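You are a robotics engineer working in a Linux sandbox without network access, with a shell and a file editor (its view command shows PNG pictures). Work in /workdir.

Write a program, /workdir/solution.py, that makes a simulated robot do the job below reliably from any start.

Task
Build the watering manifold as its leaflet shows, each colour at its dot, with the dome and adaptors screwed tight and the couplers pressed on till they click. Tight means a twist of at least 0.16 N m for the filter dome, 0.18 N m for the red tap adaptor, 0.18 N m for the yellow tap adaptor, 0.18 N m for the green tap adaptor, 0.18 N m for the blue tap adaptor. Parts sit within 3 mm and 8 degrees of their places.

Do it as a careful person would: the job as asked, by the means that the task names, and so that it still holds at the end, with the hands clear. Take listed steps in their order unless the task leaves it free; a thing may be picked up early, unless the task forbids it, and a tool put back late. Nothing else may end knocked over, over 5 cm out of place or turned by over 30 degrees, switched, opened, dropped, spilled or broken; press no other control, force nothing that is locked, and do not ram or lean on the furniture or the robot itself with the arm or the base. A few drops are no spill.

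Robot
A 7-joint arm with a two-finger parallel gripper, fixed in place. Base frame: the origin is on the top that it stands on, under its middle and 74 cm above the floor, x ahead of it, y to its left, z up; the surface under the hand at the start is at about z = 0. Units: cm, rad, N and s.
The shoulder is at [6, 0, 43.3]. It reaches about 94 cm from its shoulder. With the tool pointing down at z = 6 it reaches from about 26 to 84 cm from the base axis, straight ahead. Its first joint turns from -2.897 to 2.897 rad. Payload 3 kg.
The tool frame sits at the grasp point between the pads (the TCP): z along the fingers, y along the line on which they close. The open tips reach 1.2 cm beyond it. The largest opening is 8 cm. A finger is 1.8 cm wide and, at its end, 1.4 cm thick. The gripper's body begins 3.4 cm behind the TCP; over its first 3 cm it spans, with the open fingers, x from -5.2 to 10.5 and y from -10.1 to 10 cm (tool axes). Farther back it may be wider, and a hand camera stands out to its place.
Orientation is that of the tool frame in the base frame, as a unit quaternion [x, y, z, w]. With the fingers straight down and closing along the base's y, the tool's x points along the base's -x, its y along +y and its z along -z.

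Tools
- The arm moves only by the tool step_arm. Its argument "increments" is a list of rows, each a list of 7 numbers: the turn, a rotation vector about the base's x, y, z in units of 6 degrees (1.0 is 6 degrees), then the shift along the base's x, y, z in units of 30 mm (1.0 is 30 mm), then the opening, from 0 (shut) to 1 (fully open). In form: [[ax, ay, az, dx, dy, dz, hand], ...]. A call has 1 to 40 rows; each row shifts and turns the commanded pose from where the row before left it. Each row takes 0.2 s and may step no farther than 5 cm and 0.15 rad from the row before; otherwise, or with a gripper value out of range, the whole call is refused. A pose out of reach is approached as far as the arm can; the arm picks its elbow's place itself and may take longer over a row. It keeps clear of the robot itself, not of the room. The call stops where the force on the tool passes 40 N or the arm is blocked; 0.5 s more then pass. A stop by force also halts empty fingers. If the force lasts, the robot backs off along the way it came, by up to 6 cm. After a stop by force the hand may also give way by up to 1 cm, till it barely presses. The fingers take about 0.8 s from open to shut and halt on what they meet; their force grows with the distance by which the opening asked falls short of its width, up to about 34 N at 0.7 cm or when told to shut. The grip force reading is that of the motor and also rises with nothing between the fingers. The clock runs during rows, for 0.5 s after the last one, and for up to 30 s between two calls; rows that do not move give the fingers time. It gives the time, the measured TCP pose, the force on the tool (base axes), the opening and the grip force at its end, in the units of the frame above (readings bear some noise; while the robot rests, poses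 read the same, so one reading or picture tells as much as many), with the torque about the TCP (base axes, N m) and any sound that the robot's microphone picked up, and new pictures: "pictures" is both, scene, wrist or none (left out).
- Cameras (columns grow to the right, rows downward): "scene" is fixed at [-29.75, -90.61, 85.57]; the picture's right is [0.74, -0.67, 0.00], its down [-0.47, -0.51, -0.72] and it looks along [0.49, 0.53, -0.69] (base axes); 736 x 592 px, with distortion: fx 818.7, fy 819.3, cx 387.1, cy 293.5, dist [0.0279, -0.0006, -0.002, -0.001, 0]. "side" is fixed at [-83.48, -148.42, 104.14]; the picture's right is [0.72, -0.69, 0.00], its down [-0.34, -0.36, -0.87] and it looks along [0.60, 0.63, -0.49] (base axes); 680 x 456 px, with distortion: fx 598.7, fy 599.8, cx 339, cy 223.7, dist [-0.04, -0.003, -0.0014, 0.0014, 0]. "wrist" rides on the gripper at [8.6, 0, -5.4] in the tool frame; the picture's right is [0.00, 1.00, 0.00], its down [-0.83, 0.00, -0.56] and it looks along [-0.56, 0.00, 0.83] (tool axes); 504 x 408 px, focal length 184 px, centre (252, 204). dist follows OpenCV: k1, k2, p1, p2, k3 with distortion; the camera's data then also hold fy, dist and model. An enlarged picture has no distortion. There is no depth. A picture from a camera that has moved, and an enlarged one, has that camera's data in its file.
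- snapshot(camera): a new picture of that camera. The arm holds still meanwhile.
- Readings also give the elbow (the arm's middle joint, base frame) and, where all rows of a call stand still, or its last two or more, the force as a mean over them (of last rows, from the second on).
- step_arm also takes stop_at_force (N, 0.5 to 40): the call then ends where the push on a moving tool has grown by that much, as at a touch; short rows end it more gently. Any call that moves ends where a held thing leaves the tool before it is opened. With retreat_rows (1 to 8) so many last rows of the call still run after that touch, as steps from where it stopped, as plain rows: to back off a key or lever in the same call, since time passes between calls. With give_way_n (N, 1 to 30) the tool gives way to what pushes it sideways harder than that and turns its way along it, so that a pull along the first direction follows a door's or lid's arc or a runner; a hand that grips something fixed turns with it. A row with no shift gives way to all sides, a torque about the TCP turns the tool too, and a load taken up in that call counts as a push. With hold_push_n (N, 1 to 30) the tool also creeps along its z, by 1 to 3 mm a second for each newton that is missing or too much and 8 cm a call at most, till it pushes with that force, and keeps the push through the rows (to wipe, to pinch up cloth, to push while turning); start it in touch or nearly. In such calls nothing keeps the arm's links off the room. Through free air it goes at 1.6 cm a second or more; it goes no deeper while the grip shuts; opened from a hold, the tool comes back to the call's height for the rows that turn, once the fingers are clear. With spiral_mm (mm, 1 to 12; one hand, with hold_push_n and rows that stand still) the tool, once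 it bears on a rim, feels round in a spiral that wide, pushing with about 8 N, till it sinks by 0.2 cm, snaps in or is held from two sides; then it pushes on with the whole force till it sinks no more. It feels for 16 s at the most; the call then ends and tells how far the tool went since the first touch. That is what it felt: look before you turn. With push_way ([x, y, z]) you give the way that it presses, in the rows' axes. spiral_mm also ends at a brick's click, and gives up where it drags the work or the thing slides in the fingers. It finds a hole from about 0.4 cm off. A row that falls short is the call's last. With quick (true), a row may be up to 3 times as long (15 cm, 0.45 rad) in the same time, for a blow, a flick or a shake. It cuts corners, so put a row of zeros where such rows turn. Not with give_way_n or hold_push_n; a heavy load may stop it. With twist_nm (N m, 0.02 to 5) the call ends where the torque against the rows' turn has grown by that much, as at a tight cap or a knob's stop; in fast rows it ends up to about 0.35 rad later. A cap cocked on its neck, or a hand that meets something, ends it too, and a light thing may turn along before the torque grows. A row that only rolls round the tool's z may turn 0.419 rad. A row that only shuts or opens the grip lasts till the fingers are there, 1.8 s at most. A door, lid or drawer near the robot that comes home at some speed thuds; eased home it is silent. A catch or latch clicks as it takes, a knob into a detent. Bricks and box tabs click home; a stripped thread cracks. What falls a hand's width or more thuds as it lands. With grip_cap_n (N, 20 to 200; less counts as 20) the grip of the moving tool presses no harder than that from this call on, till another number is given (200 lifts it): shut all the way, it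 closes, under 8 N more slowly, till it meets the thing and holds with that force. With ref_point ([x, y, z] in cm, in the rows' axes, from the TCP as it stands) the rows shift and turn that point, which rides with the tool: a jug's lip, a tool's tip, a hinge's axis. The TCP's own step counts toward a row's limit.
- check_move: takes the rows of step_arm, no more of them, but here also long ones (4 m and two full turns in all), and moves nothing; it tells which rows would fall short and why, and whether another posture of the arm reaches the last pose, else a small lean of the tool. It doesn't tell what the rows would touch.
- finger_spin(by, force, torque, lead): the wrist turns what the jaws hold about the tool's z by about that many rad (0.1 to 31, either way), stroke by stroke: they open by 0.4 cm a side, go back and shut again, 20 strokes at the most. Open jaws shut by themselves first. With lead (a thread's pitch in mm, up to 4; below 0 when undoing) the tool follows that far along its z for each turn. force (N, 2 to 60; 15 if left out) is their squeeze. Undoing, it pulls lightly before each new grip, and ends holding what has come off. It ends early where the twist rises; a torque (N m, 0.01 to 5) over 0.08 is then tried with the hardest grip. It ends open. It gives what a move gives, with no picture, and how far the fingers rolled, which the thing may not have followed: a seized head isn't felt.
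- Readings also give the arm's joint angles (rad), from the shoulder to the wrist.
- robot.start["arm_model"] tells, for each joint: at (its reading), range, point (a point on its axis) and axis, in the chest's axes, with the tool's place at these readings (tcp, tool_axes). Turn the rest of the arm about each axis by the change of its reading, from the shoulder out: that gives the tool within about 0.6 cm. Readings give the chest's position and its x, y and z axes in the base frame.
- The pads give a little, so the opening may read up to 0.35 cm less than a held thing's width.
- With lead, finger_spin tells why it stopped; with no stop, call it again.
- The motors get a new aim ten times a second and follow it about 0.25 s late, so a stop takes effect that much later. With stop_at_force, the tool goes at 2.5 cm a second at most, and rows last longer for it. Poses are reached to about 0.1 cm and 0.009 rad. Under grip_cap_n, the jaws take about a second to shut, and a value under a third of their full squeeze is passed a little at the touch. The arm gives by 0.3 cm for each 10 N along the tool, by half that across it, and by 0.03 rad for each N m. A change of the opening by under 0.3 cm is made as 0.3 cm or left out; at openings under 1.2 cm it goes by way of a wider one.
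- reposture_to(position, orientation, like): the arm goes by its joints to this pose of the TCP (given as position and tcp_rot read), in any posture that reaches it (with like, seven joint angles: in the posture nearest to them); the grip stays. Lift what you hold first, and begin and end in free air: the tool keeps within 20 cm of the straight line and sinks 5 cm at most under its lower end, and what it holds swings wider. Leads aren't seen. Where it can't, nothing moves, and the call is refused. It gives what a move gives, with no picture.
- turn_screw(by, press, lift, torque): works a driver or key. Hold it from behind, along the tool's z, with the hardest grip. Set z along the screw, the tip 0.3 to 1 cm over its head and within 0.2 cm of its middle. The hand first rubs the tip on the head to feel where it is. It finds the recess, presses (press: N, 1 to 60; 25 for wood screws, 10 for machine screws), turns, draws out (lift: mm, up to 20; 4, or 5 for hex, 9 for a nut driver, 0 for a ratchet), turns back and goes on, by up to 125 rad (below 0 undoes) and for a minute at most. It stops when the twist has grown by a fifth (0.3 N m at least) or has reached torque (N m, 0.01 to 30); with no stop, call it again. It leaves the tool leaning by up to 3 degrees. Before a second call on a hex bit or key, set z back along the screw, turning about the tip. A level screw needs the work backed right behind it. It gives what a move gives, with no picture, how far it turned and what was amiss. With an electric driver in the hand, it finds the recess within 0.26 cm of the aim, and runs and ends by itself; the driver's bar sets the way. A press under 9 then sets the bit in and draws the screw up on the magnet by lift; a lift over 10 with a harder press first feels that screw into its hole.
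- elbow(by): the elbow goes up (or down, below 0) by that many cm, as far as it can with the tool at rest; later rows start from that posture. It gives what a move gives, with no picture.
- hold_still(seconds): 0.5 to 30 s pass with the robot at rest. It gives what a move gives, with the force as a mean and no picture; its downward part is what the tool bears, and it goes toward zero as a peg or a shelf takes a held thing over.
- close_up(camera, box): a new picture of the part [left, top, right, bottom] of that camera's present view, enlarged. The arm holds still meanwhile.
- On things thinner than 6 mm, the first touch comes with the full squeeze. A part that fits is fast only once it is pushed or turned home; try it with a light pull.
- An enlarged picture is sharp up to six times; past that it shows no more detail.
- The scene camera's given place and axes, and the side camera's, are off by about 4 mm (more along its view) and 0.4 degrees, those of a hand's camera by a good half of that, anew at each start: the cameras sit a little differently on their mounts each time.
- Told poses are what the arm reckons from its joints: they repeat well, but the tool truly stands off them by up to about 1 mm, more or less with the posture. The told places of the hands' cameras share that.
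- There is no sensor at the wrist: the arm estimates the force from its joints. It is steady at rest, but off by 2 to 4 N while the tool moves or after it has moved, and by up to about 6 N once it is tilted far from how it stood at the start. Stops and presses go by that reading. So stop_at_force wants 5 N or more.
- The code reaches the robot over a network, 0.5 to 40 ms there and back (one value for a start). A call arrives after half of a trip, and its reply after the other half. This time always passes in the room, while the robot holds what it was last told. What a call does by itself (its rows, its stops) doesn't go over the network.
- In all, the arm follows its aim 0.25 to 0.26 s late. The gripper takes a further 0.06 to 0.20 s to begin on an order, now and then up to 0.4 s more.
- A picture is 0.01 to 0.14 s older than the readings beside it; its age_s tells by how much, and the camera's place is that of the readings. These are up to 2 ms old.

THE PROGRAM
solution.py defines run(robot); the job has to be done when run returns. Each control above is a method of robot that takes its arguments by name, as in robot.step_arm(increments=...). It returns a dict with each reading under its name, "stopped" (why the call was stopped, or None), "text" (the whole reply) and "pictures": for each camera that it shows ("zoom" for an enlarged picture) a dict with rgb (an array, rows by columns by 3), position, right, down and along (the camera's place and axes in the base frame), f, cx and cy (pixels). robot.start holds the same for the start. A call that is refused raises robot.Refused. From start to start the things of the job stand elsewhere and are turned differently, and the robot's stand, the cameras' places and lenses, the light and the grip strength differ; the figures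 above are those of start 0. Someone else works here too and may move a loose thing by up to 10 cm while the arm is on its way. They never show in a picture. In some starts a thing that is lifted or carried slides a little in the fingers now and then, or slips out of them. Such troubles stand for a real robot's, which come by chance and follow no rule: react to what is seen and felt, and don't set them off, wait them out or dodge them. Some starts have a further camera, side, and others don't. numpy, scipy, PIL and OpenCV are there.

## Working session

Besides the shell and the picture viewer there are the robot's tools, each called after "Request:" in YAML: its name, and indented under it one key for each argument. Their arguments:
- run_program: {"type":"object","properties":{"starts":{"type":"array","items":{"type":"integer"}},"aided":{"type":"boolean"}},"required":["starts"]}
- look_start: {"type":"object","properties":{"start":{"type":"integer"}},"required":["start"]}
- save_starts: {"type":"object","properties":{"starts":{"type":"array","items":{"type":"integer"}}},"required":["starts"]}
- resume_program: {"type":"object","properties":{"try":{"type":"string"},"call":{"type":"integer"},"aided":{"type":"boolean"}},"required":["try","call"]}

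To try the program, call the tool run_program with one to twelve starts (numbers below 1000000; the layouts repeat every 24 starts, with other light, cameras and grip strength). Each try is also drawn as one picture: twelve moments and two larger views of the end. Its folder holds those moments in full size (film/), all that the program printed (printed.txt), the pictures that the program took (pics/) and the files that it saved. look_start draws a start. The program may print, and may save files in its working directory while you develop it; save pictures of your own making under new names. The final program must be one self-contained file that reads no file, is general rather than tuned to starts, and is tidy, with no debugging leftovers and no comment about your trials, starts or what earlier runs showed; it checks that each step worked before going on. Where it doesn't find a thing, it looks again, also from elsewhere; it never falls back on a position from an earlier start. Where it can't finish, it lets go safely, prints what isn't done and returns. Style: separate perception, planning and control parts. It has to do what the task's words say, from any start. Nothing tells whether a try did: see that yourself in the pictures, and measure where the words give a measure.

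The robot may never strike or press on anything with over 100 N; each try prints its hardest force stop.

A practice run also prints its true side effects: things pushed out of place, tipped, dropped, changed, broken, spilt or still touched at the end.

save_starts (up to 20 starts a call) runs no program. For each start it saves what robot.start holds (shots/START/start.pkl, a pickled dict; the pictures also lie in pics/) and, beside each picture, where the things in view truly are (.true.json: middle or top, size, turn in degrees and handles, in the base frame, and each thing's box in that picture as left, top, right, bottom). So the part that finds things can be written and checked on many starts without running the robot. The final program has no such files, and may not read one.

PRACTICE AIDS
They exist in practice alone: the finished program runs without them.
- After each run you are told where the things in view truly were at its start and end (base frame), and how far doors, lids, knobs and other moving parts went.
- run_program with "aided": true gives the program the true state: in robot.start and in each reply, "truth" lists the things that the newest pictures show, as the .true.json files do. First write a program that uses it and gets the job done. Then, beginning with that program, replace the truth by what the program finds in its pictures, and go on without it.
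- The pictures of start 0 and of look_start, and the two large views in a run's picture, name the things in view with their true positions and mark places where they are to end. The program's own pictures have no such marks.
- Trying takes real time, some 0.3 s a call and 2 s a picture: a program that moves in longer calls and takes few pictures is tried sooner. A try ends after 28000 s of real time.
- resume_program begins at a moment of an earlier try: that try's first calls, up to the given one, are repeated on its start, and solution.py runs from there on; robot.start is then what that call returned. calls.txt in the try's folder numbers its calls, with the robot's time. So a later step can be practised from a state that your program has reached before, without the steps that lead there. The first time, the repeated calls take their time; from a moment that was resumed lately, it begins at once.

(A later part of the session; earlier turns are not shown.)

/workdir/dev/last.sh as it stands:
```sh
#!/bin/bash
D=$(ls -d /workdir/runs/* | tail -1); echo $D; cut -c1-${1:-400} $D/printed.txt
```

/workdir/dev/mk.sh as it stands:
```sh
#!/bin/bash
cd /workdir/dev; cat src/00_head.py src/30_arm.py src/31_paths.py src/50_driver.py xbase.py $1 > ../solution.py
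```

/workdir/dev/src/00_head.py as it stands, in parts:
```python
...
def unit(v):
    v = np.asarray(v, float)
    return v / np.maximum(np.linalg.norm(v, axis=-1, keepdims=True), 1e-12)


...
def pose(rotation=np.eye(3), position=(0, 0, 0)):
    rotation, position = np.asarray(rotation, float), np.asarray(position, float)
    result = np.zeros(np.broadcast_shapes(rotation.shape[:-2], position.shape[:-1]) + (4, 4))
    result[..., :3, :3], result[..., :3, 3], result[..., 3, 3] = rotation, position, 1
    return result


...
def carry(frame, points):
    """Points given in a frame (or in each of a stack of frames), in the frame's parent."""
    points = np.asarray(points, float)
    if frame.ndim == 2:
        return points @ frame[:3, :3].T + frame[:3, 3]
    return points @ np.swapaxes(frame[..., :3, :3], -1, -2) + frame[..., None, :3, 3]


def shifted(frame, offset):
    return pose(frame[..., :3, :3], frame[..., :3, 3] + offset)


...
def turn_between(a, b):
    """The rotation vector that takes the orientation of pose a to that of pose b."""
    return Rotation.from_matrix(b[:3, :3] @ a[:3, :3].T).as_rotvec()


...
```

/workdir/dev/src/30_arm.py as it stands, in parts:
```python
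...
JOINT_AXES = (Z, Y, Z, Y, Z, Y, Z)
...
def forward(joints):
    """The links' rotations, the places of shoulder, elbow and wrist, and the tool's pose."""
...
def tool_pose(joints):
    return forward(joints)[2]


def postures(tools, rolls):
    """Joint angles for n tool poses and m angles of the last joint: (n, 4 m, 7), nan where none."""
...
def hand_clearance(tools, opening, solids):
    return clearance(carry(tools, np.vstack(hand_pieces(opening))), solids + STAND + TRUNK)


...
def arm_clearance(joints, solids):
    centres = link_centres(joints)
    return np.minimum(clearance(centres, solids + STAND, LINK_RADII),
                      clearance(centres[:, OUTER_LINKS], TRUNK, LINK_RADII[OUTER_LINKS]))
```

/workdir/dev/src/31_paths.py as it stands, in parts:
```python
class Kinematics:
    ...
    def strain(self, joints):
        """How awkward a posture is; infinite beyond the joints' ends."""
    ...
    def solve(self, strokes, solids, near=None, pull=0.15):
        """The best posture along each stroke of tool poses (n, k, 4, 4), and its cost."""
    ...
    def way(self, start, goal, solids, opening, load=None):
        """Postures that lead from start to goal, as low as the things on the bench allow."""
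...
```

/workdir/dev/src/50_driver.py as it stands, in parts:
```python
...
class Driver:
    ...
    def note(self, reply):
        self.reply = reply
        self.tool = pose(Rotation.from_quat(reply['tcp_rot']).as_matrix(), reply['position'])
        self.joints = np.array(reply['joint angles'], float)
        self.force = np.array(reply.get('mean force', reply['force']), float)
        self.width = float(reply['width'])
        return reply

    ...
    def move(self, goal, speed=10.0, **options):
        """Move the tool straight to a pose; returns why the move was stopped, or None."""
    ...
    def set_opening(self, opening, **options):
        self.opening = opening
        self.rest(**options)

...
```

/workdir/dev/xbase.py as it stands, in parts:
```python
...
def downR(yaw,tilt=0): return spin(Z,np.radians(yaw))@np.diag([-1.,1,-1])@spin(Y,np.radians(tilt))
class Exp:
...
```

Request:
run_program:
  starts: [0]
  aided: true

```text
start 0: the program crashed; ended at 27 s after 27 calls; force stops 0; side effects: mf screen is still touched; picture: runs/006_start0/film.png
truly, at the start (base frame, cm): watering manifold middle [39.4, -32.4, 3.8], turned -86.0 degrees; filter screen middle [25.7, -15.6, 3.0], turned 25.0 degrees; flow insert middle [26.9, -32.4, 1.3], turned 58.0 degrees; flow insert middle [21.5, -39.1, 1.3], turned 56.0 degrees; flow insert middle [24.3, -46.5, 1.3], turned 107.0 degrees; flow insert middle [42.0, -67.6, 1.3], turned -173.0 degrees; filter dome middle [47.3, -5.7, 2.4], turned -158.0 degrees; red tap adaptor middle [35.7, -3.8, 1.6], turned 82.0 degrees; red hose coupler middle [19.0, -59.6, 3.0], turned 155.0 degrees; yellow tap adaptor middle [10.1, -31.7, 1.6], turned -35.0 degrees; yellow hose coupler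 middle [27.5, -39.0, 1.5], turned 120.0 degrees; green tap adaptor middle [17.9, -5.1, 1.6], turned 34.0 degrees; green hose coupler middle [28.8, -74.2, 1.5], turned -102.0 degrees; blue tap adaptor middle [25.5, -23.2, 1.6], turned -151.0 degrees; blue hose coupler middle [16.7, -44.6, 1.5], turned 91.0 degrees; leaflet middle [57.9, -34.8, 13.3], turned -90.0 degrees
truly, at the end (base frame, cm): watering manifold middle [39.4, -32.4, 3.8], turned -86.0 degrees; filter screen middle [25.7, -15.6, 12.0], turned 25.0 degrees; flow insert middle [26.9, -32.4, 1.3], turned 58.0 degrees; flow insert middle [21.5, -39.1, 1.3], turned 56.0 degrees; flow insert middle [24.3, -46.5, 1.3], turned 107.0 degrees; flow insert middle [42.0, -67.6, 1.3], turned -173.0 degrees; filter dome middle [47.3, -5.7, 2.4], turned -158.0 degrees; red tap adaptor middle [35.7, -3.8, 1.6], turned 82.0 degrees; red hose coupler middle [19.0, -59.6, 3.0], turned 155.0 degrees; yellow tap adaptor middle [10.1, -31.7, 1.6], turned -35.0 degrees; yellow hose coupler middle [27.5, -39.0, 1.5], turned 120.0 degrees; green tap adaptor middle [17.9, -5.1, 1.6], turned 34.0 degrees; green hose coupler middle [28.8, -74.2, 1.5], turned -102.0 degrees; blue tap adaptor middle [25.5, -23.2, 1.6], turned -151.0 degrees; blue hose coupler middle [16.7, -44.6, 1.5], turned 91.0 degrees; leaflet middle [57.9, -34.8, 13.3], turned -90.0 degrees
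goto 1 t 1.0 cost 0.8 [-0.69 -0.13 -0.02  2.78 -0.01  0.49 -0.71] dq 0.11 err [ 0.01  0.03 -0.02]
0.03 [ 35.01 -24.97  24.98]
0.03 [ 35.02 -24.97  24.98]
0.03 [ 35.12 -25.04  24.98]
0.03 [ 35.11 -25.04  24.97]
0.03 [ 35.13 -24.98  25.  ]
0.03 [ 35.13 -24.98  25.  ]
-0.03 [ 35.13 -24.98  25.  ]
-0.03 [ 35.13 -24.98  25.  ]
-0.03 [ 35.09 -25.03  24.97]
-0.03 [ 35.09 -25.03  24.97]
-0.03 [ 34.99 -24.95  24.97]
-0.03 [ 35.   -24.96  24.97]
0.1 [ 35.12 -25.04  24.97]
0.1 [ 35.17 -24.97  24.96]
-0.1 [ 35.1  -25.03  24.97]
-0.1 [ 34.99 -24.96  24.96]
goto 4 t 8.3 cost 2.2 [-0.6   0.37 -0.28  2.67 -2.42 -0.15  1.57] dq 0.22 err [-0.05 -0.02 -0.06]
at grasp : time_s: 24.0; position: [25.84, -15.57, 5.29]; force: [-2.1, 0.6, 0.5]; wrist_torque: [-0.03, -0.18, 0.11]; width: 4.5; grasp_force: 0.1
shut : time_s: 25.5; position: [25.83, -15.57, 5.29]; force: [-2.1, 0.8, 0.3]; mean force: [-2.12, 0.73, 0.4]; wrist_torque: [-0.05, -0.2, 0.1]; width: 2.51; grasp_force: 20.1
lifted : time_s: 27.0; position: [25.78, -15.6, 14.29]; force: [-1.5, -0.5, -0.4]; wrist_torque: [0.09, -0.08, -0.15]; width: 2.51; grasp_force: 20.8
Traceback (most recent call last):
  File "solution.py", line 441, in run
    e.goto(pose(downR(0),H+14*Z)); d.rest(2); e.p('above')
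    ~~~~~~^^^^^^^^^^^^^^^^^^^^^^^
  File "solution.py", line 417, in goto
    s.d.follow(w); print('goto',len(w),'t %.1f'%(s.d.reply['time_s']-t),'cost %.1f'%c[0],q[0,0],'dq',np.abs(s.d.joints-q[0,0]).max().round(2),'err',s.d.tool[:3,3]-T[:3,3])
    ~~~~~~~~~~^^^
  File "solution.py", line 392, in follow
    self.note(self.robot.reposture_to(
              ~~~~~~~~~~~~~~~~~~~~~~~^
Refused: it found no way there; nothing moved
```

```bash
/workdir/dev/last.sh
```

```text
/workdir/runs/006_start0
goto 1 t 1.0 cost 0.8 [-0.69 -0.13 -0.02  2.78 -0.01  0.49 -0.71] dq 0.11 err [ 0.01  0.03 -0.02]
0.03 [ 35.01 -24.97  24.98]
0.03 [ 35.02 -24.97  24.98]
0.03 [ 35.12 -25.04  24.98]
0.03 [ 35.11 -25.04  24.97]
0.03 [ 35.13 -24.98  25.  ]
0.03 [ 35.13 -24.98  25.  ]
-0.03 [ 35.13 -24.98  25.  ]
-0.03 [ 35.13 -24.98  25.  ]
-0.03 [ 35.09 -25.03  24.97]
-0.03 [ 35.09 -25.03  24.97]
-0.03 [ 34.99 -24.95  24.97]
-0.03 [ 35.   -24.96  24.97]
0.1 [ 35.12 -25.04  24.97]
0.1 [ 35.17 -24.97  24.96]
-0.1 [ 35.1  -25.03  24.97]
-0.1 [ 34.99 -24.96  24.96]
goto 4 t 8.3 cost 2.2 [-0.6   0.37 -0.28  2.67 -2.42 -0.15  1.57] dq 0.22 err [-0.05 -0.02 -0.06]
at grasp : time_s: 24.0; position: [25.84, -15.57, 5.29]; force: [-2.1, 0.6, 0.5]; wrist_torque: [-0.03, -0.18, 0.11]; width: 4.5; grasp_force: 0.1
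shut : time_s: 25.5; position: [25.83, -15.57, 5.29]; force: [-2.1, 0.8, 0.3]; mean force: [-2.12, 0.73, 0.4]; wrist_torque: [-0.05, -0.2, 0.1]; width: 2.51; grasp_force: 20.1
lifted : time_s: 27.0; position: [25.78, -15.6, 14.29]; force: [-1.5, -0.5, -0.4]; wrist_torque: [0.09, -0.08, -0.15]; width: 2.51; grasp_force: 20.8
Traceback (most recent call last):
  File "solution.py", line 441, in run
    e.goto(pose(downR(0),H+14*Z)); d.rest(2); e.p('above')
    ~~~~~~^^^^^^^^^^^^^^^^^^^^^^^
  File "solution.py", line 417, in goto
    s.d.follow(w); print('goto',len(w),'t %.1f'%(s.d.reply['time_s']-t),'cost %.1f'%c[0],q[0,0],'dq',np.abs(s.d.joints-q[0,0]).max().round(2),'err',s.d.tool[:3,3]-T[:3,3])
    ~~~~~~~~~~^^^
  File "solution.py", line 392, in follow
    self.note(self.robot.reposture_to(
              ~~~~~~~~~~~~~~~~~~~~~~~^
Refused: it found no way there; nothing moved
```

```bash
cd /workdir/dev; cat > t2.py <<'EOF'
for f in ('00_head','30_arm','31_paths'): exec(open(f'src/{f}.py').read())
exec(open('xbase.py').read())
class Driver:
    def __init__(s,r): pass
e=Exp(None)
T=pose(downR(0),(25.78,-15.6,14.29))
q,c=e.k.solve(T[None,None],e.solids,near=np.array([-0.6,0.37,-0.28,2.67,-2.42,-0.15,1.57]),pull=5); q0=q[0,0]; print(q0)
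H=carry(e.M,[-13.5,0,0])
q,c=e.k.solve(pose(downR(0),H+14*Z)[None,None],e.solids,near=q0); q1=q[0,0]; print(q1)
w=e.k.way(q0,q1,e.solids+e.extra,2.5,load=np.array([[0,0,4.]])); print(np.array(w))
for a,b in zip([q0]+w,w):
    print(tool_pose(np.linspace(a,b,9))[:,:3,3].T)
rolls=np.arange(-3.6,2.07,0.2)
Q=postures(pose(downR(0),(25.7,-15.6,5.2))[None],rolls)[0]; s=e.k.strain(Q); ok=np.isfinite(s)
print(np.column_stack([Q[ok],s[ok],arm_clearance(Q[ok],e.solids)]))
EOF
python3 t2.py; tail -5 ../runs/006_start0/calls.txt
```

```text
[-0.37  0.32 -0.5   2.69 -2.41 -0.23  1.57]
[-1.23  0.32  0.52  2.71 -0.82  0.22  0.07]
[[ 0.2  -1.33 -0.7   2.85 -0.68  1.55  0.01]
 [-1.23  0.32  0.52  2.71 -0.82  0.22  0.07]]
[[ 25.78  33.16  37.87  39.42  38.28  35.54  32.28  29.09  25.78]
 [-15.6  -20.64 -24.84 -27.71 -28.98 -28.46 -25.96 -21.52 -15.6 ]
 [ 14.29  18.79  25.43  32.37  37.91  41.17  42.27  42.14  42.  ]]
[[ 25.78  27.07  28.72  30.66  32.53  34.    35.09  36.33  38.49]
 [-15.6  -19.17 -22.14 -24.56 -26.32 -27.   -26.04 -23.18 -18.87]
 [ 42.    43.21  43.16  41.24  37.22  31.39  24.66  18.36  14.  ]]
[[-0.5   0.61 -0.01  2.54  2.69  0.01 -3.2   2.84  6.  ]
 [-0.42  0.61 -0.04  2.57  2.54  0.04 -3.    1.77  6.  ]
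 [-0.32  0.6  -0.09  2.6   2.4   0.08 -2.8   1.27  6.  ]
 [-0.17  0.61 -0.19  2.63  2.27  0.14 -2.6   1.2   6.  ]
 [ 0.05  0.63 -0.34  2.68  2.16  0.24 -2.4   1.24  6.  ]
 [ 0.36  0.71 -0.56  2.72  2.08  0.4  -2.2   1.4   6.  ]
 [ 0.71  0.89 -0.77  2.76  2.06  0.66 -2.    1.67  4.28]
 [ 1.03  1.18 -0.89  2.81  2.1   0.98 -1.8   2.02  2.26]
 [ 1.31  1.49 -0.88  2.85  2.22  1.31 -1.6   3.3   1.43]
 [-2.73  1.58  0.86  2.86 -2.26  1.4   0.2   5.7   1.45]
 [-2.46  1.27  0.9   2.82 -2.13  1.09  0.4   2.34  1.82]
 [-2.15  0.97  0.82  2.78 -2.06  0.75  0.6   1.77  3.64]
 [-1.8   0.75  0.63  2.73 -2.06  0.47  0.8   1.47  5.72]
 [-1.48  0.64  0.4   2.69 -2.13  0.28  1.    1.27  6.  ]
 [-1.23  0.61  0.23  2.65 -2.24  0.16  1.2   1.2   6.  ]
 [-1.06  0.6   0.12  2.61 -2.36  0.09  1.4   1.22  6.  ]
 [-0.94  0.61  0.05  2.58 -2.5   0.05  1.6   1.59  6.  ]
 [-0.86  0.61  0.02  2.55 -2.64  0.02  1.8   3.08  6.  ]
 [-0.79  0.62  0.    2.53 -2.79  0.    2.    5.97  6.  ]
 [-2.79 -0.71  2.59  2.72  2.08  0.4  -2.2   7.36  6.  ]
 [-2.43 -0.89  2.37  2.76  2.06  0.66 -2.    5.65  4.28]
 [-2.11 -1.18  2.25  2.81  2.1   0.98 -1.8   7.45  2.26]
 [-1.83 -1.49  2.26  2.85  2.22  1.31 -1.6  10.62  1.43]
 [ 0.41 -1.58 -2.28  2.86 -2.26  1.4   0.2  11.93  1.45]
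 [ 0.68 -1.27 -2.24  2.82 -2.13  1.09  0.4   8.17  1.82]
 [ 0.99 -0.97 -2.32  2.78 -2.06  0.75  0.6   6.04  3.64]
 [ 1.34 -0.75 -2.52  2.73 -2.06  0.47  0.8   5.07  5.72]
 [ 1.67 -0.64 -2.74  2.69 -2.13  0.28  1.    6.04  6.  ]
 [-1.01  0.68  0.42  2.92  0.58 -0.48 -1.2   3.95  2.02]
 [-0.88  0.64  0.27  2.94  0.37 -0.45 -1.    3.81  2.62]
 [-0.75  0.63  0.11  2.95  0.15 -0.44 -0.8   3.77  3.4 ]
 [-0.62  0.62 -0.06  2.96 -0.08 -0.44 -0.6   3.77  3.4 ]
 [-0.5   0.64 -0.22  2.95 -0.3  -0.45 -0.4   3.8   2.92]
 [-0.37  0.67 -0.37  2.93 -0.52 -0.47 -0.2   3.89  2.13]
 [ 2.13 -0.68 -2.73  2.92  0.58 -0.48 -1.2   8.78  2.02]
 [ 2.77 -0.67  2.77  2.93 -0.52 -0.47 -0.2  11.15  2.13]]
22 22.1 s step_arm
23 24.0 s step_arm
24 25.5 s step_arm
25 27.0 s step_arm
26 27.0 s close_up
```

```bash
cd /workdir/dev; cat > e4.py <<'EOF'
def run(robot):
    e=Exp(robot); d=e.d; d.opening=0
    q0=d.joints.copy(); print(q0)
    def rp(q):
        T=tool_pose(q); t=d.reply['time_s']; qs=d.joints.copy()
        P=tool_pose(np.linspace(qs,q,20))[:,:3,3]; u=unit(P[-1]-P[0]); dev=np.linalg.norm(np.cross(P-P[0],u),axis=1).max(); sink=min(P[0,2],P[-1,2])-P[:,2].min()
        try:
            d.note(robot.reposture_to(position=T[:3,3].tolist(),like=q.tolist(),orientation=Rotation.from_matrix(T[:3,:3]).as_quat().tolist()))
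            print('  ok  ',q,'dq',(d.joints-q),'t %.1f'%(d.reply['time_s']-t),'len %.2f dev %.1f sink %.1f'%(np.abs(q-qs).max(),dev,sink),d.reply['stopped']); return True
        except robot.Refused as x:
            print('  REF ',q,x,'len %.2f dev %.1f sink %.1f'%(np.abs(q-qs).max(),dev,sink)); return False
    for g in ([0.2,-1.33,-0.7,2.85,-0.68,1.55,0.01],[-0.5,0.0,0,2.5,0,0.6,0],[-0.6,0.0,-0.2,2.4,-2.4,-0.2,1.57]):
        g=np.array(g); print('goal',g)
        for f in (0.1,0.25,0.5,1.0):
            if rp(q0+f*(g-q0)):
                if not rp(q0): print('no way back')
    rng=np.random.default_rng(0)
    rp(np.array([-0.5,0.0,0,2.3,0,0.8,0]))
    n=0
    while n<25:
        q=np.array([-0.7,0,0,2.4,0,0.6,-0.8])+rng.uniform(-1,1,7)*[0.6,0.5,0.8,0.5,2.6,1.0,2.6]
        Q=np.linspace(d.joints,q,30); T=tool_pose(Q)
        if not np.isfinite(e.k.strain(q)) or hand_clearance(T,3,e.solids+e.extra).min()<5.9 or arm_clearance(Q,e.solids).min()<3 or T[:,1,3].max()>0: continue
        rp(q); n+=1
EOF
./mk.sh e4.py
```

```text
(no output)
```

Request:
resume_program:
  try: "006_start0"
  call: 25
  aided: true

```text
start 0: the program ran to its end; ended at 109 s after 45 calls; force stops 0; side effects: mf screen is still touched; picture: runs/007_start0/film.png
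truly, at the start (base frame, cm): watering manifold middle [39.4, -32.4, 3.8], turned -86.0 degrees; filter screen middle [25.7, -15.6, 3.0], turned 25.0 degrees; flow insert middle [26.9, -32.4, 1.3], turned 58.0 degrees; flow insert middle [21.5, -39.1, 1.3], turned 56.0 degrees; flow insert middle [24.3, -46.5, 1.3], turned 107.0 degrees; flow insert middle [42.0, -67.6, 1.3], turned -173.0 degrees; filter dome middle [47.3, -5.7, 2.4], turned -158.0 degrees; red tap adaptor middle [35.7, -3.8, 1.6], turned 82.0 degrees; red hose coupler middle [19.0, -59.6, 3.0], turned 155.0 degrees; yellow tap adaptor middle [10.1, -31.7, 1.6], turned -35.0 degrees; yellow hose coupler middle [27.5, -39.0, 1.5], turned 120.0 degrees; green tap adaptor middle [17.9, -5.1, 1.6], turned 34.0 degrees; green hose coupler middle [28.8, -74.2, 1.5], turned -102.0 degrees; blue tap adaptor middle [25.5, -23.2, 1.6], turned -151.0 degrees; blue hose coupler middle [16.7, -44.6, 1.5], turned 91.0 degrees; leaflet middle [57.9, -34.8, 13.3], turned -90.0 degrees
truly, at the end (base frame, cm): watering manifold middle [39.4, -32.4, 3.8], turned -86.0 degrees; filter screen middle [-2.7, -31.7, 17.7], turned 46.0 degrees; flow insert middle [26.9, -32.4, 1.3], turned 58.0 degrees; flow insert middle [21.5, -39.1, 1.3], turned 56.0 degrees; flow insert middle [24.3, -46.5, 1.3], turned 107.0 degrees; flow insert middle [42.0, -67.6, 1.3], turned -173.0 degrees; filter dome middle [47.3, -5.7, 2.4], turned -158.0 degrees; red tap adaptor middle [35.7, -3.8, 1.6], turned 82.0 degrees; red hose coupler middle [19.0, -59.6, 3.0], turned 155.0 degrees; yellow tap adaptor middle [10.1, -31.7, 1.6], turned -35.0 degrees; yellow hose coupler middle [27.5, -39.0, 1.5], turned 120.0 degrees; green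 tap adaptor middle [17.9, -5.1, 1.6], turned 34.0 degrees; green hose coupler middle [28.8, -74.2, 1.5], turned -102.0 degrees; blue tap adaptor middle [25.5, -23.2, 1.6], turned -151.0 degrees; blue hose coupler middle [16.7, -44.6, 1.5], turned 91.0 degrees
  0.01  0.01  0.  ] t 2.6 len 1.01 dev 4.8 sink 0.0 None
  ok   [-0.35  0.06 -0.44  2.46 -2.54  1.03  0.33] dq [-0.05 -0.    0.05 -0.    0.    0.   -0.  ] t 6.7 len 4.43 dev 15.3 sink 10.4 None
  ok   [-0.52  0.11 -0.68  2.15  0.39  0.39  1.76] dq [-0.06 -0.01  0.06  0.   -0.01 -0.    0.  ] t 7.6 len 2.92 dev 9.0 sink 5.3 None
  ok   [-0.22 -0.16 -0.42  2.72  0.44  0.55 -2.07] dq [ 0.04 -0.   -0.05 -0.   -0.02 -0.    0.02] t 5.8 len 3.83 dev 4.4 sink 0.0 None
  REF  [-1.21 -0.48  0.13  2.09  2.47 -0.19 -1.05] it found no way there; nothing moved len 2.05 dev 11.6 sink 0.0
  ok   [-0.83 -0.27  0.4   2.54  1.17 -0.23 -1.57] dq [-0.01 -0.    0.01  0.01 -0.05  0.01  0.04] t 2.6 len 0.86 dev 3.5 sink 0.0 None
  REF  [-0.68 -0.07 -0.74  2.09  2.31 -0.07  1.03] it found no way there; nothing moved len 2.55 dev 4.7 sink 0.8
  REF  [-0.98  0.33 -0.52  2.49  2.38  1.03  1.7 ] it found no way there; nothing moved len 3.22 dev 8.1 sink 0.1
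  ok   [-0.39 -0.39  0.2   2.31  0.59  0.99 -0.36] dq [-0.01 -0.    0.01  0.    0.    0.   -0.  ] t 2.9 len 1.22 dev 6.1 sink 0.0 None
  ok   [-0.42  0.02 -0.06  2.19 -1.41  0.99  0.22] dq [-0.05 -0.    0.05 -0.    0.    0.   -0.  ] t 3.5 len 2.00 dev 3.3 sink 0.5 None
  ok   [-0.99 -0.34  0.34  2.74  0.92  0.34 -0.41] dq [ 0.01 -0.   -0.02 -0.   -0.02  0.    0.02] t 3.8 len 2.33 dev 5.7 sink 0.0 None
  REF  [-1.06  0.14  0.46  2.51 -1.6  -0.16 -0.77] it found no way there; nothing moved len 2.51 dev 6.6 sink 0.0
  REF  [-0.32 -0.28 -0.68  2.45 -1.6  -0.27  0.62] it found no way there; nothing moved len 2.51 dev 3.3 sink 0.0
  ok   [-0.31 -0.1  -0.33  2.18 -0.72  0.75 -0.66] dq [-0.01  0.    0.01 -0.    0.01  0.   -0.  ] t 3.0 len 1.63 dev 4.2 sink 0.0 None
  ok   [-0.87  0.14  0.28  2.46 -0.59  0.85 -0.32] dq [ 0.04  0.   -0.04 -0.    0.01  0.   -0.  ] t 1.7 len 0.60 dev 2.0 sink 0.0 None
  ok   [-0.89 -0.2   0.07  2.51  0.58  0.37 -0.46] dq [-0.04 -0.    0.03  0.    0.02 -0.   -0.02] t 2.2 len 1.15 dev 2.9 sink 0.0 None
  REF  [-0.7  -0.32 -0.33  2.47 -1.86 -0.37 -1.14] it found no way there; nothing moved len 2.45 dev 9.2 sink 0.0
  ok   [-0.39  0.11 -0.28  2.62 -0.08  1.6   0.64] dq [-0.02  0.    0.02 -0.   -0.    0.    0.01] t 3.4 len 1.23 dev 9.1 sink 1.8 None
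  ok   [-0.3  -0.24 -0.56  2.1  -0.35  0.62 -2.39] dq [ 0.01 -0.   -0.01  0.   -0.01 -0.    0.01] t 4.9 len 3.03 dev 10.0 sink 0.2 None
  ok   [-1.02  0.15 -0.38  2.76 -1.19  0.95 -0.45] dq [ 0.03  0.   -0.04  0.    0.   -0.   -0.  ] t 3.4 len 1.94 dev 9.3 sink 0.0 None
```

```bash
/workdir/dev/last.sh
```

```text
/workdir/runs/007_start0
[-0.27  0.33 -0.64  2.73 -2.19 -0.24  1.31]
goal [ 0.2  -1.33 -0.7   2.85 -0.68  1.55  0.01]
  ok   [-0.22  0.16 -0.65  2.75 -2.04 -0.06  1.18] dq [ 0.04  0.01 -0.03 -0.01 -0.03 -0.01  0.04] t 1.0 len 0.18 dev 0.3 sink 0.0 None
  ok   [-0.27  0.33 -0.64  2.73 -2.19 -0.24  1.31] dq [-0.02 -0.    0.02  0.    0.    0.   -0.01] t 1.0 len 0.17 dev 0.2 sink 0.0 None
  REF  [-0.15 -0.09 -0.66  2.76 -1.81  0.2   0.99] it found no way there; nothing moved len 0.45 dev 1.5 sink 0.0
  REF  [-0.04 -0.5  -0.67  2.79 -1.44  0.65  0.66] it found no way there; nothing moved len 0.89 dev 4.9 sink 0.0
  REF  [ 0.2  -1.33 -0.7   2.85 -0.68  1.55  0.01] it found no way there; nothing moved len 1.79 dev 17.0 sink 0.0
goal [-0.5  0.   0.   2.5  0.   0.6  0. ]
  ok   [-0.29  0.29 -0.58  2.71 -1.97 -0.16  1.18] dq [-0.04  0.    0.05 -0.02 -0.1   0.01  0.11] t 1.0 len 0.22 dev 0.1 sink 0.0 None
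  ok   [-0.27  0.33 -0.64  2.73 -2.19 -0.24  1.31] dq [ 0.02 -0.   -0.03  0.01  0.05  0.   -0.05] t 0.9 len 0.12 dev 0.1 sink 0.0 None
  ok   [-0.33  0.24 -0.48  2.68 -1.64 -0.03  0.98] dq [-0.01 -0.01  0.01  0.01  0.04  0.01 -0.04] t 1.5 len 0.50 dev 0.5 sink 0.0 None
  ok   [-0.27  0.33 -0.64  2.73 -2.19 -0.24  1.31] dq [-0.01 -0.    0.02 -0.   -0.02  0.    0.03] t 1.5 len 0.59 dev 0.6 sink 0.0 None
  REF  [-0.39  0.16 -0.32  2.62 -1.1   0.18  0.66] it found no way there; nothing moved len 1.12 dev 1.9 sink 0.0
  REF  [-0.5  0.   0.   2.5  0.   0.6  0. ] it found no way there; nothing moved len 2.21 dev 6.9 sink 0.0
goal [-0.6   0.   -0.2   2.4  -2.4  -0.2   1.57]
  ok   [-0.3   0.29 -0.6   2.7  -2.21 -0.24  1.34] dq [ 0.02  0.   -0.02  0.    0.01 -0.   -0.01] t 0.8 len 0.03 dev 0.0 sink 0.0 None
  ok   [-0.27  0.33 -0.64  2.73 -2.19 -0.24  1.31] dq [-0.02 -0.    0.02  0.   -0.    0.01  0.  ] t 0.8 len 0.03 dev 0.0 sink 0.0 None
  ok   [-0.35  0.24 -0.53  2.65 -2.24 -0.23  1.38] dq [ 0.08  0.01 -0.09  0.02  0.08 -0.01 -0.08] t 0.9 len 0.09 dev 0.1 sink 0.0 None
  ok   [-0.27  0.33 -0.64  2.73 -2.19 -0.24  1.31] dq [-0.01 -0.01 -0.    0.01  0.02  0.01 -0.03] t 0.9 len 0.08 dev 0.1 sink 0.0 None
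  ok   [-0.44  0.16 -0.42  2.57 -2.3  -0.22  1.44] dq [ 0.04 -0.   -0.06  0.02  0.07 -0.   -0.08] t 1.2 len 0.23 dev 0.6 sink 0.0 None
  ok   [-0.27  0.33 -0.64  2.73 -2.19 -0.24  1.31] dq [-0.03 -0.    0.05 -0.01 -0.07  0.01  0.08] t 0.9 len 0.16 dev 0.6 sink 0.0 None
  ok   [-0.6   0.   -0.2   2.4  -2.4  -0.2   1.57] dq [ 0.27 -0.   -0.27 -0.   -0.01 -0.    0.01] t 1.4 len 0.40 dev 2.4 sink 0.0 None
  ok   [-0.27  0.33 -0.64  2.73 -2.19 -0.24  1.31] dq [-0.01 -0.    0.01  0.    0.01  0.   -0.01] t 1.3 len 0.34 dev 2.2 sink 0.0 None
  REF  [-0.5  0.   0.   2.3  0.   0.8  0. ] it found no way there; nothing moved len 2.19 dev 10.1 sink 0.0
  ok   [-1.09 -0.11 -0.7   2.63 -2.14  0.39  1.14] dq [ 0.05 -0.01 -0.05  0.    0.01  0.01 -0.01] t 3.1 len 0.80 dev 8.0 sink 0.0 None
  REF  [-0.65 -0.39 -0.15  1.9   1.27  1.3  -2.68] it found no way there; nothing moved len 3.81 dev 13.8 sink 0.0
  REF  [-0.38  0.07 -0.65  2.29 -2.22  0.55 -1.17] it found no way there; nothing moved len 2.30 dev 4.3 sink 0.0
  ok   [-0.6  -0.46  0.34  2.47  1.69  0.66  0.83] dq [ 0.04  0.01 -0.04 -0.   -0.01 -0.01 -0.01] t 6.7 len 3.83 dev 15.0 sink 0.0 None
  ok   [-0.1  -0.15 -0.53  2.29  1.32  0.48 -0.34] dq [-0.03  0.    0.03  0.    0.   -0.    0.01] t 2.5 len 1.16 dev 1.8 sink 0.0 None
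  ok   [-1.15  0.23 -0.35  2.09  1.89  0.73 -0.88] dq [ 0.04  0.   -0.04  0.    0.01  0.01  0.  ] t 2.6 len 1.01 dev 4.8 sink 0.0 None
  ok   [-0.35  0.06 -0.44  2.46 -2.54  1.03  0.33] dq [-0.05 -0.    0.05 -0.    0.    0.   -0.  ] t 6.7 len 4.43 dev 15.3 sink 10.4 None
  ok   [-0.52  0.11 -0.68  2.15  0.39  0.39  1.76] dq [-0.06 -0.01  0.06  0.   -0.01 -0.    0.  ] t 7.6 len 2.92 dev 9.0 sink 5.3 None
  ok   [-0.22 -0.16 -0.42  2.72  0.44  0.55 -2.07] dq [ 0.04 -0.   -0.05 -0.   -0.02 -0.    0.02] t 5.8 len 3.83 dev 4.4 sink 0.0 None
  REF  [-1.21 -0.48  0.13  2.09  2.47 -0.19 -1.05] it found no way there; nothing moved len 2.05 dev 11.6 sink 0.0
  ok   [-0.83 -0.27  0.4   2.54  1.17 -0.23 -1.57] dq [-0.01 -0.    0.01  0.01 -0.05  0.01  0.04] t 2.6 len 0.86 dev 3.5 sink 0.0 None
  REF  [-0.68 -0.07 -0.74  2.09  2.31 -0.07  1.03] it found no way there; nothing moved len 2.55 dev 4.7 sink 0.8
  REF  [-0.98  0.33 -0.52  2.49  2.38  1.03  1.7 ] it found no way there; nothing moved len 3.22 dev 8.1 sink 0.1
  ok   [-0.39 -0.39  0.2   2.31  0.59  0.99 -0.36] dq [-0.01 -0.    0.01  0.    0.    0.   -0.  ] t 2.9 len 1.22 dev 6.1 sink 0.0 None
  ok   [-0.42  0.02 -0.06  2.19 -1.41  0.99  0.22] dq [-0.05 -0.    0.05 -0.    0.    0.   -0.  ] t 3.5 len 2.00 dev 3.3 sink 0.5 None
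  ok   [-0.99 -0.34  0.34  2.74  0.92  0.34 -0.41] dq [ 0.01 -0.   -0.02 -0.   -0.02  0.    0.02] t 3.8 len 2.33 dev 5.7 sink 0.0 None
  REF  [-1.06  0.14  0.46  2.51 -1.6  -0.16 -0.77] it found no way there; nothing moved len 2.51 dev 6.6 sink 0.0
  REF  [-0.32 -0.28 -0.68  2.45 -1.6  -0.27  0.62] it found no way there; nothing moved len 2.51 dev 3.3 sink 0.0
  ok   [-0.31 -0.1  -0.33  2.18 -0.72  0.75 -0.66] dq [-0.01  0.    0.01 -0.    0.01  0.   -0.  ] t 3.0 len 1.63 dev 4.2 sink 0.0 None
  ok   [-0.87  0.14  0.28  2.46 -0.59  0.85 -0.32] dq [ 0.04  0.   -0.04 -0.    0.01  0.   -0.  ] t 1.7 len 0.60 dev 2.0 sink 0.0 None
  ok   [-0.89 -0.2   0.07  2.51  0.58  0.37 -0.46] dq [-0.04 -0.    0.03  0.    0.02 -0.   -0.02] t 2.2 len 1.15 dev 2.9 sink 0.0 None
  REF  [-0.7  -0.32 -0.33  2.47 -1.86 -0.37 -1.14] it found no way there; nothing moved len 2.45 dev 9.2 sink 0.0
  ok   [-0.39  0.11 -0.28  2.62 -0.08  1.6   0.64] dq [-0.02  0.    0.02 -0.   -0.    0.    0.01] t 3.4 len 1.23 dev 9.1 sink 1.8 None
  ok   [-0.3  -0.24 -0.56  2.1  -0.35  0.62 -2.39] dq [ 0.01 -0.   -0.01  0.   -0.01 -0.    0.01] t 4.9 len 3.03 dev 10.0 sink 0.2 None
  ok   [-1.02  0.15 -0.38  2.76 -1.19  0.95 -0.45] dq [ 0.03  0.   -0.04  0.    0.   -0.   -0.  ] t 3.4 len 1.94 dev 9.3 sink 0.0 None
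```

```bash
cd /workdir/dev; cat > t3.py <<'EOF'
for f in ('00_head','30_arm','31_paths'): exec(open(f'src/{f}.py').read())
import re,sys
np.set_printoptions(precision=2, suppress=True, linewidth=200)
Ls=open(sys.argv[1]).read().split('\n')
arr=lambda s: np.array(list(map(float,s.split())))
q=arr(Ls[0].strip('[]'))
def jac(q):
    R,(S,E,W),T=forward(q); pts=[S,S,S,E,W,W,T[:3,3]]; ax=[R[i]@JOINT_AXES[i] for i in range(7)]
    return np.array([np.r_[np.cross(a,T[:3,3]-p)/100,a] for a,p in zip(ax,pts)]).T
for l in Ls:
    if not l.startswith(('  ok','  REF')): continue
    v=[arr(s) for s in re.findall(r'\[(.*?)\]',l)]; g=v[0]
    Q=np.linspace(q,g,40); T=tool_pose(Q); tilt=np.degrees(np.arccos(-T[:,2,2]))
    rv=turn_between(T[0],T[-1]); dv=max(np.linalg.norm(turn_between(pose(Rotation.from_rotvec(rv*f).as_matrix()@T[0,:3,:3]),t)) for f,t in zip(np.linspace(0,1,40),T))
    sv=[np.linalg.svd(jac(x))[1][-1] for x in Q]
    if l.startswith('  REF') or np.abs(g-q).max()>0.45: print(l[:6],'tilt %3.0f %3.0f max %3.0f slerp %3.0f sv %.3f %.3f %.3f'%(tilt[0],tilt[-1],tilt.max(),np.degrees(dv),sv[0],min(sv),sv[-1]),'hand %.1f arm %.1f'%(hand_clearance(T,3,[]).min(),arm_clearance(Q,[]).min()),T[-1,:3,3],'q5',q[4:].round(1),g[4:].round(1))
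    if l.startswith('  ok'): q=g+v[1]
EOF
python3 t3.py ../runs/007_start0/printed.txt
```

```text
  REF  tilt   0  30 max  30 slerp   3 sv 0.044 0.019 0.063 hand 6.0 arm 4.5 [ 36.79 -24.35  24.47] q5 [-2.2 -0.2  1.3] [-1.8  0.2  1. ]
  REF  tilt   0  38 max  39 slerp  11 sv 0.044 0.019 0.130 hand 6.0 arm 3.8 [ 37.43 -27.96  35.62] q5 [-2.2 -0.2  1.3] [-1.4  0.6  0.7]
  REF  tilt   0   0 max  39 slerp  40 sv 0.044 0.020 0.170 hand 5.3 arm 3.8 [ 25.94 -15.6   42.18] q5 [-2.2 -0.2  1.3] [-0.7  1.6  0. ]
  ok   tilt   0  15 max  15 slerp   1 sv 0.041 0.017 0.030 hand 6.0 arm 6.0 [ 36.16 -21.66  16.39] q5 [-2.1 -0.2  1.3] [-1.6 -0.   1. ]
  ok   tilt  15   0 max  15 slerp   1 sv 0.032 0.017 0.044 hand 6.0 arm 6.0 [ 25.95 -15.74  14.21] q5 [-1.6 -0.   0.9] [-2.2 -0.2  1.3]
  REF  tilt   0  20 max  20 slerp   5 sv 0.045 0.018 0.086 hand 6.0 arm 6.0 [ 42.   -26.4   20.62] q5 [-2.2 -0.2  1.3] [-1.1  0.2  0.7]
  REF  tilt   0   2 max  20 slerp  20 sv 0.045 0.019 0.227 hand 6.0 arm 6.0 [ 47.68 -22.77  28.76] q5 [-2.2 -0.2  1.3] [0.  0.6 0. ]
  REF  tilt   0   2 max  26 slerp  25 sv 0.043 0.021 0.217 hand 6.0 arm 6.0 [ 51.66 -24.95  35.15] q5 [-2.2 -0.2  1.3] [0.  0.8 0. ]
  ok   tilt   0  48 max  48 slerp   7 sv 0.043 0.025 0.095 hand 6.0 arm 6.0 [ -2.8  -45.62  29.68] q5 [-2.2 -0.2  1.3] [-2.1  0.4  1.1]
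  REF  tilt  48  77 max  77 slerp  61 sv 0.093 0.093 0.194 hand 6.0 arm 6.0 [ 50.11 -23.71  82.58] q5 [-2.1  0.4  1.1] [ 1.3  1.3 -2.7]
  REF  tilt  48  69 max  69 slerp  14 sv 0.093 0.093 0.152 hand 6.0 arm 6.0 [ 34.8  -53.28  39.4 ] q5 [-2.1  0.4  1.1] [-2.2  0.6 -1.2]
  ok   tilt  48  68 max  68 slerp  30 sv 0.093 0.093 0.178 hand 6.0 arm 6.0 [57.9  -7.72 55.6 ] q5 [-2.1  0.4  1.1] [1.7 0.7 0.8]
  ok   tilt  68  56 max  68 slerp   6 sv 0.177 0.143 0.143 hand 6.0 arm 6.0 [ 54.61 -33.46  48.49] q5 [1.7 0.6 0.8] [ 1.3  0.5 -0.3]
  ok   tilt  56  67 max  67 slerp   2 sv 0.145 0.145 0.204 hand 6.0 arm 6.0 [ 17.83 -65.43  39.6 ] q5 [ 1.3  0.5 -0.3] [ 1.9  0.7 -0.9]
  ok   tilt  67  91 max  91 slerp 177 sv 0.204 0.190 0.201 hand 6.0 arm 6.0 [ 41.96 -46.98  40.01] q5 [ 1.9  0.7 -0.9] [-2.5  1.   0.3]
  ok   tilt  90  31 max  90 slerp 180 sv 0.206 0.107 0.107 hand 6.0 arm 6.0 [ 29.3  -59.7   43.21] q5 [-2.5  1.   0.3] [0.4 0.4 1.8]
  ok   tilt  31  17 max  31 slerp 176 sv 0.113 0.113 0.125 hand 6.0 arm 6.0 [ 40.13 -22.13  27.59] q5 [0.4 0.4 1.8] [ 0.4  0.6 -2.1]
  REF  tilt  17  80 max  80 slerp 179 sv 0.120 0.055 0.086 hand 6.0 arm 6.0 [ 23.38 -47.05  71.57] q5 [ 0.4  0.6 -2. ] [ 2.5 -0.2 -1. ]
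  ok   tilt  17  57 max  57 slerp   3 sv 0.120 0.025 0.025 hand 6.0 arm 6.0 [ 47.62 -32.59  50.03] q5 [ 0.4  0.6 -2. ] [ 1.2 -0.2 -1.6]
  REF  tilt  56  60 max  60 slerp 178 sv 0.028 0.007 0.036 hand 6.0 arm 6.0 [  7.21 -59.89  49.8 ] q5 [ 1.1 -0.2 -1.5] [ 2.3 -0.1  1. ]
  REF  tilt  56  69 max  69 slerp 176 sv 0.028 0.023 0.201 hand 6.0 arm 6.0 [ 17.03 -52.84  23.42] q5 [ 1.1 -0.2 -1.5] [2.4 1.  1.7]
  ok   tilt  56  29 max  56 slerp  15 sv 0.028 0.028 0.217 hand 6.0 arm 6.0 [55.19 -2.33 53.24] q5 [ 1.1 -0.2 -1.5] [ 0.6  1.  -0.4]
  ok   tilt  29  64 max  64 slerp   7 sv 0.217 0.213 0.220 hand 6.0 arm 6.0 [ 52.16 -37.91  45.69] q5 [ 0.6  1.  -0.4] [-1.4  1.   0.2]
  ok   tilt  64  30 max  64 slerp  20 sv 0.221 0.131 0.131 hand 6.0 arm 6.0 [ 40.1  -29.31  36.47] q5 [-1.4  1.   0.2] [ 0.9  0.3 -0.4]
  REF  tilt  30  31 max  33 slerp  15 sv 0.132 0.008 0.008 hand 6.0 arm 6.0 [ 51.95 -15.96  27.98] q5 [ 0.9  0.3 -0.4] [-1.6 -0.2 -0.8]
  REF  tilt  30  57 max  58 slerp  10 sv 0.132 0.010 0.016 hand 6.0 arm 6.0 [ 44.75 -34.5   50.2 ] q5 [ 0.9  0.3 -0.4] [-1.6 -0.3  0.6]
  ok   tilt  30  35 max  35 slerp  11 sv 0.132 0.132 0.194 hand 6.0 arm 6.0 [ 49.69 -38.93  48.23] q5 [ 0.9  0.3 -0.4] [-0.7  0.8 -0.7]
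  ok   tilt  35  25 max  35 slerp   0 sv 0.194 0.194 0.202 hand 6.0 arm 6.0 [ 39.12 -27.91  23.28] q5 [-0.7  0.8 -0.7] [-0.6  0.8 -0.3]
  ok   tilt  25  31 max  31 slerp   4 sv 0.207 0.161 0.161 hand 6.0 arm 6.0 [ 41.63 -38.91  41.42] q5 [-0.6  0.8 -0.3] [ 0.6  0.4 -0.5]
  REF  tilt  31  55 max  59 slerp  10 sv 0.161 0.012 0.045 hand 6.0 arm 6.0 [ 42.38 -31.16  49.98] q5 [ 0.6  0.4 -0.5] [-1.9 -0.4 -1.1]
  ok   tilt  31  68 max  68 slerp  20 sv 0.161 0.161 0.208 hand 6.0 arm 6.0 [ 19.4  -13.38  26.19] q5 [ 0.6  0.4 -0.5] [-0.1  1.6  0.6]
  ok   tilt  68  37 max  68 slerp  49 sv 0.210 0.154 0.154 hand 6.0 arm 6.0 [ 42.93 -47.49  59.8 ] q5 [-0.1  1.6  0.6] [-0.4  0.6 -2.4]
  ok   tilt  37  54 max  54 slerp  13 sv 0.153 0.153 0.172 hand 6.0 arm 5.5 [ -0.81 -31.82  19.1 ] q5 [-0.4  0.6 -2.4] [-1.2  1.  -0.4]
```

```bash
cd /workdir/dev; cat > e4.py <<'EOF'
def run(robot):
    e=Exp(robot); d=e.d; d.opening=0
    q0=d.joints.copy(); print(q0)
    def rp(q,like=True,quiet=False):
        T=tool_pose(q); t=d.reply['time_s']; qs=d.joints.copy()
        try:
            d.note(robot.reposture_to(position=T[:3,3].tolist(),orientation=Rotation.from_matrix(T[:3,:3]).as_quat().tolist(),**({'like':q.tolist()} if like else {})))
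            if not quiet: print('  ok  ',q,'dq',(d.joints-q),'t %.1f'%(d.reply['time_s']-t),d.reply['stopped'])
            return True
        except robot.Refused as x:
            print('  REF ',q,x); return False
    g=np.array([-0.5,0.0,0,2.5,0,0.6,0])
    print('repeat'); 
    for i in range(3):
        if rp(q0+.5*(g-q0)): rp(q0)
    print('small legs')
    for f in np.linspace(0,1,11)[1:]: rp(q0+f*(g-q0))
    print('back')
    for f in np.linspace(1,0,11)[1:]: rp(q0+f*(g-q0),quiet=True)
    print('empty')
    d.move(shifted(d.tool,-9*Z),speed=5); d.set_opening(5); d.move(shifted(d.tool,9*Z))
    for f in (.5,1):
        if rp(q0+f*(g-q0)): rp(q0)
    g=np.array([0.2,-1.33,-0.7,2.85,-0.68,1.55,0.01])
    for f in (.25,.5):
        if rp(q0+f*(g-q0)): rp(q0)
    rp(np.array([-0.5,0.0,0,2.3,0,0.8,0]))
    rng=np.random.default_rng(0); n=0
    while n<20:
        q=np.array([-0.7,0,0,2.4,0,0.6,-0.8])+rng.uniform(-1,1,7)*[0.6,0.5,0.8,0.5,2.6,1.0,2.6]
        Q=np.linspace(d.joints,q,30); T=tool_pose(Q)
        if not np.isfinite(e.k.strain(q)) or hand_clearance(T,3,e.solids+e.extra).min()<5.9 or arm_clearance(Q,e.solids).min()<3 or T[:,1,3].max()>0: continue
        rp(q); n+=1
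EOF
./mk.sh e4.py
```

```text
(no output)
```

Request:
resume_program:
  try: "006_start0"
  call: 25
  aided: true

```text
start 0: the program ran to its end; ended at 157 s after 55 calls; force stops 0; side effects: none; picture: runs/008_start0/film.png
truly, at the start (base frame, cm): watering manifold middle [39.4, -32.4, 3.8], turned -86.0 degrees; filter screen middle [25.7, -15.6, 3.0], turned 25.0 degrees; flow insert middle [26.9, -32.4, 1.3], turned 58.0 degrees; flow insert middle [21.5, -39.1, 1.3], turned 56.0 degrees; flow insert middle [24.3, -46.5, 1.3], turned 107.0 degrees; flow insert middle [42.0, -67.6, 1.3], turned -173.0 degrees; filter dome middle [47.3, -5.7, 2.4], turned -158.0 degrees; red tap adaptor middle [35.7, -3.8, 1.6], turned 82.0 degrees; red hose coupler middle [19.0, -59.6, 3.0], turned 155.0 degrees; yellow tap adaptor middle [10.1, -31.7, 1.6], turned -35.0 degrees; yellow hose coupler middle [27.5, -39.0, 1.5], turned 120.0 degrees; green tap adaptor middle [17.9, -5.1, 1.6], turned 34.0 degrees; green hose coupler middle [28.8, -74.2, 1.5], turned -102.0 degrees; blue tap adaptor middle [25.5, -23.2, 1.6], turned -151.0 degrees; blue hose coupler middle [16.7, -44.6, 1.5], turned 91.0 degrees; leaflet middle [57.9, -34.8, 13.3], turned -90.0 degrees
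truly, at the end (base frame, cm): watering manifold middle [39.4, -32.4, 3.8], turned -86.0 degrees; filter screen middle [25.7, -15.6, 3.0], turned 25.0 degrees; flow insert middle [26.9, -32.4, 1.3], turned 58.0 degrees; flow insert middle [21.5, -39.1, 1.3], turned 56.0 degrees; flow insert middle [24.3, -46.5, 1.3], turned 107.0 degrees; flow insert middle [42.0, -67.6, 1.3], turned -173.0 degrees; filter dome middle [47.3, -5.7, 2.4], turned -158.0 degrees; red tap adaptor middle [35.7, -3.8, 1.6], turned 82.0 degrees; red hose coupler middle [19.0, -59.6, 3.0], turned 155.0 degrees; yellow tap adaptor middle [10.1, -31.7, 1.6], turned -35.0 degrees; yellow hose coupler middle [27.5, -39.0, 1.5], turned 120.0 degrees; green tap adaptor middle [17.9, -5.1, 1.6], turned 34.0 degrees; green hose coupler middle [28.8, -74.2, 1.5], turned -102.0 degrees; blue tap adaptor middle [25.5, -23.2, 1.6], turned -151.0 degrees; blue hose coupler middle [16.7, -44.6, 1.5], turned 91.0 degrees; insert block middle [34.5, -61.3, 0.9], turned -90.0 degrees
2] t 1.4 None
  ok   [-0.04 -0.5  -0.67  2.79 -1.44  0.65  0.66] dq [-0.02  0.01  0.02  0.    0.01 -0.01 -0.  ] t 2.1 None
  ok   [-0.27  0.33 -0.64  2.73 -2.19 -0.24  1.31] dq [-0.01 -0.    0.01 -0.   -0.03  0.    0.04] t 2.0 None
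  ok   [-0.5  0.   0.   2.3  0.   0.8  0. ] dq [ 0.15 -0.   -0.15  0.   -0.01 -0.    0.01] t 3.8 None
  ok   [-0.54 -0.23 -0.73  1.92  1.63  1.43 -0.25] dq [ 0.02 -0.   -0.01 -0.   -0.01 -0.    0.  ] t 3.1 None
  ok   [-1.15  0.17  0.24  2.52 -0.6   1.59  1.7 ] dq [ 0.06 -0.   -0.06  0.    0.   -0.01 -0.01] t 3.7 None
  ok   [-0.59 -0.16 -0.17  2.79 -1.42  0.85 -2.96] dq [-0.01  0.    0.01  0.    0.   -0.   -0.  ] t 7.0 None
  ok   [-0.76  0.3  -0.43  1.95 -0.5  -0.   -2.93] dq [-0.05 -0.01  0.05 -0.01 -0.03  0.01  0.02] t 2.1 None
  ok   [-0.44 -0.48  0.41  2.41  2.23 -0.27  0.97] dq [-0.01  0.    0.   -0.01  0.03 -0.   -0.03] t 6.1 None
  ok   [-1.22 -0.16 -0.11  2.87  0.32  0.12 -2.14] dq [-0.01  0.    0.01  0.   -0.02 -0.    0.02] t 4.9 None
  ok   [-0.23 -0.27 -0.6   2.19  0.45  0.71  0.81] dq [-0.03  0.01  0.03 -0.    0.01  0.   -0.01] t 4.7 None
  ok   [-0.63 -0.21 -0.14  2.72  0.66  1.52 -1.48] dq [ 0.04 -0.   -0.04  0.   -0.   -0.01  0.01] t 3.8 None
  ok   [-1.13  0.17  0.34  2.07 -0.54  1.42 -0.48] dq [-0.  0. -0. -0.  0.  0.  0.] t 2.4 None
  ok   [-0.61 -0.31  0.04  2.42 -2.14  1.56 -0.43] dq [-0.01 -0.    0.01 -0.    0.   -0.   -0.  ] t 2.8 None
  ok   [-1.07  0.08  0.16  2.86 -2.22  0.6   0.47] dq [ 0.09 -0.   -0.09 -0.   -0.   -0.01  0.  ] t 2.8 None
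  ok   [-1.09 -0.11 -0.7   2.63 -2.14  0.39  1.14] dq [-0.02 -0.    0.02  0.    0.   -0.   -0.  ] t 2.8 None
  ok   [-0.65 -0.39 -0.15  1.9   1.27  1.3  -2.68] dq [ 0.06 -0.   -0.04  0.   -0.02 -0.02  0.01] t 6.6 None
  ok   [-0.38  0.07 -0.65  2.29 -2.22  0.55 -1.17] dq [-0.11 -0.    0.11  0.    0.    0.01 -0.  ] t 5.4 None
  ok   [-0.79  0.09 -0.6   2.83  0.96  1.25  1.26] dq [ 0.07  0.01 -0.07 -0.    0.01  0.01 -0.01] t 5.0 None
  ok   [-0.6  -0.46  0.34  2.47  1.69  0.66  0.83] dq [ 0.04  0.01 -0.03 -0.   -0.01 -0.02 -0.  ] t 2.2 None
  ok   [-0.1  -0.15 -0.53  2.29  1.32  0.48 -0.34] dq [-0.02  0.    0.02 -0.   -0.   -0.    0.  ] t 2.3 None
  ok   [-1.15  0.23 -0.35  2.09  1.89  0.73 -0.88] dq [ 0.03  0.   -0.03  0.    0.01  0.01 -0.01] t 2.6 None
  ok   [-0.35  0.06 -0.44  2.46 -2.54  1.03  0.33] dq [-0.2  -0.    0.21 -0.   -0.    0.01 -0.01] t 6.6 None
  ok   [-0.52  0.11 -0.68  2.15  0.39  0.39  1.76] dq [-0.03 -0.    0.03  0.   -0.01 -0.    0.  ] t 4.7 None
```

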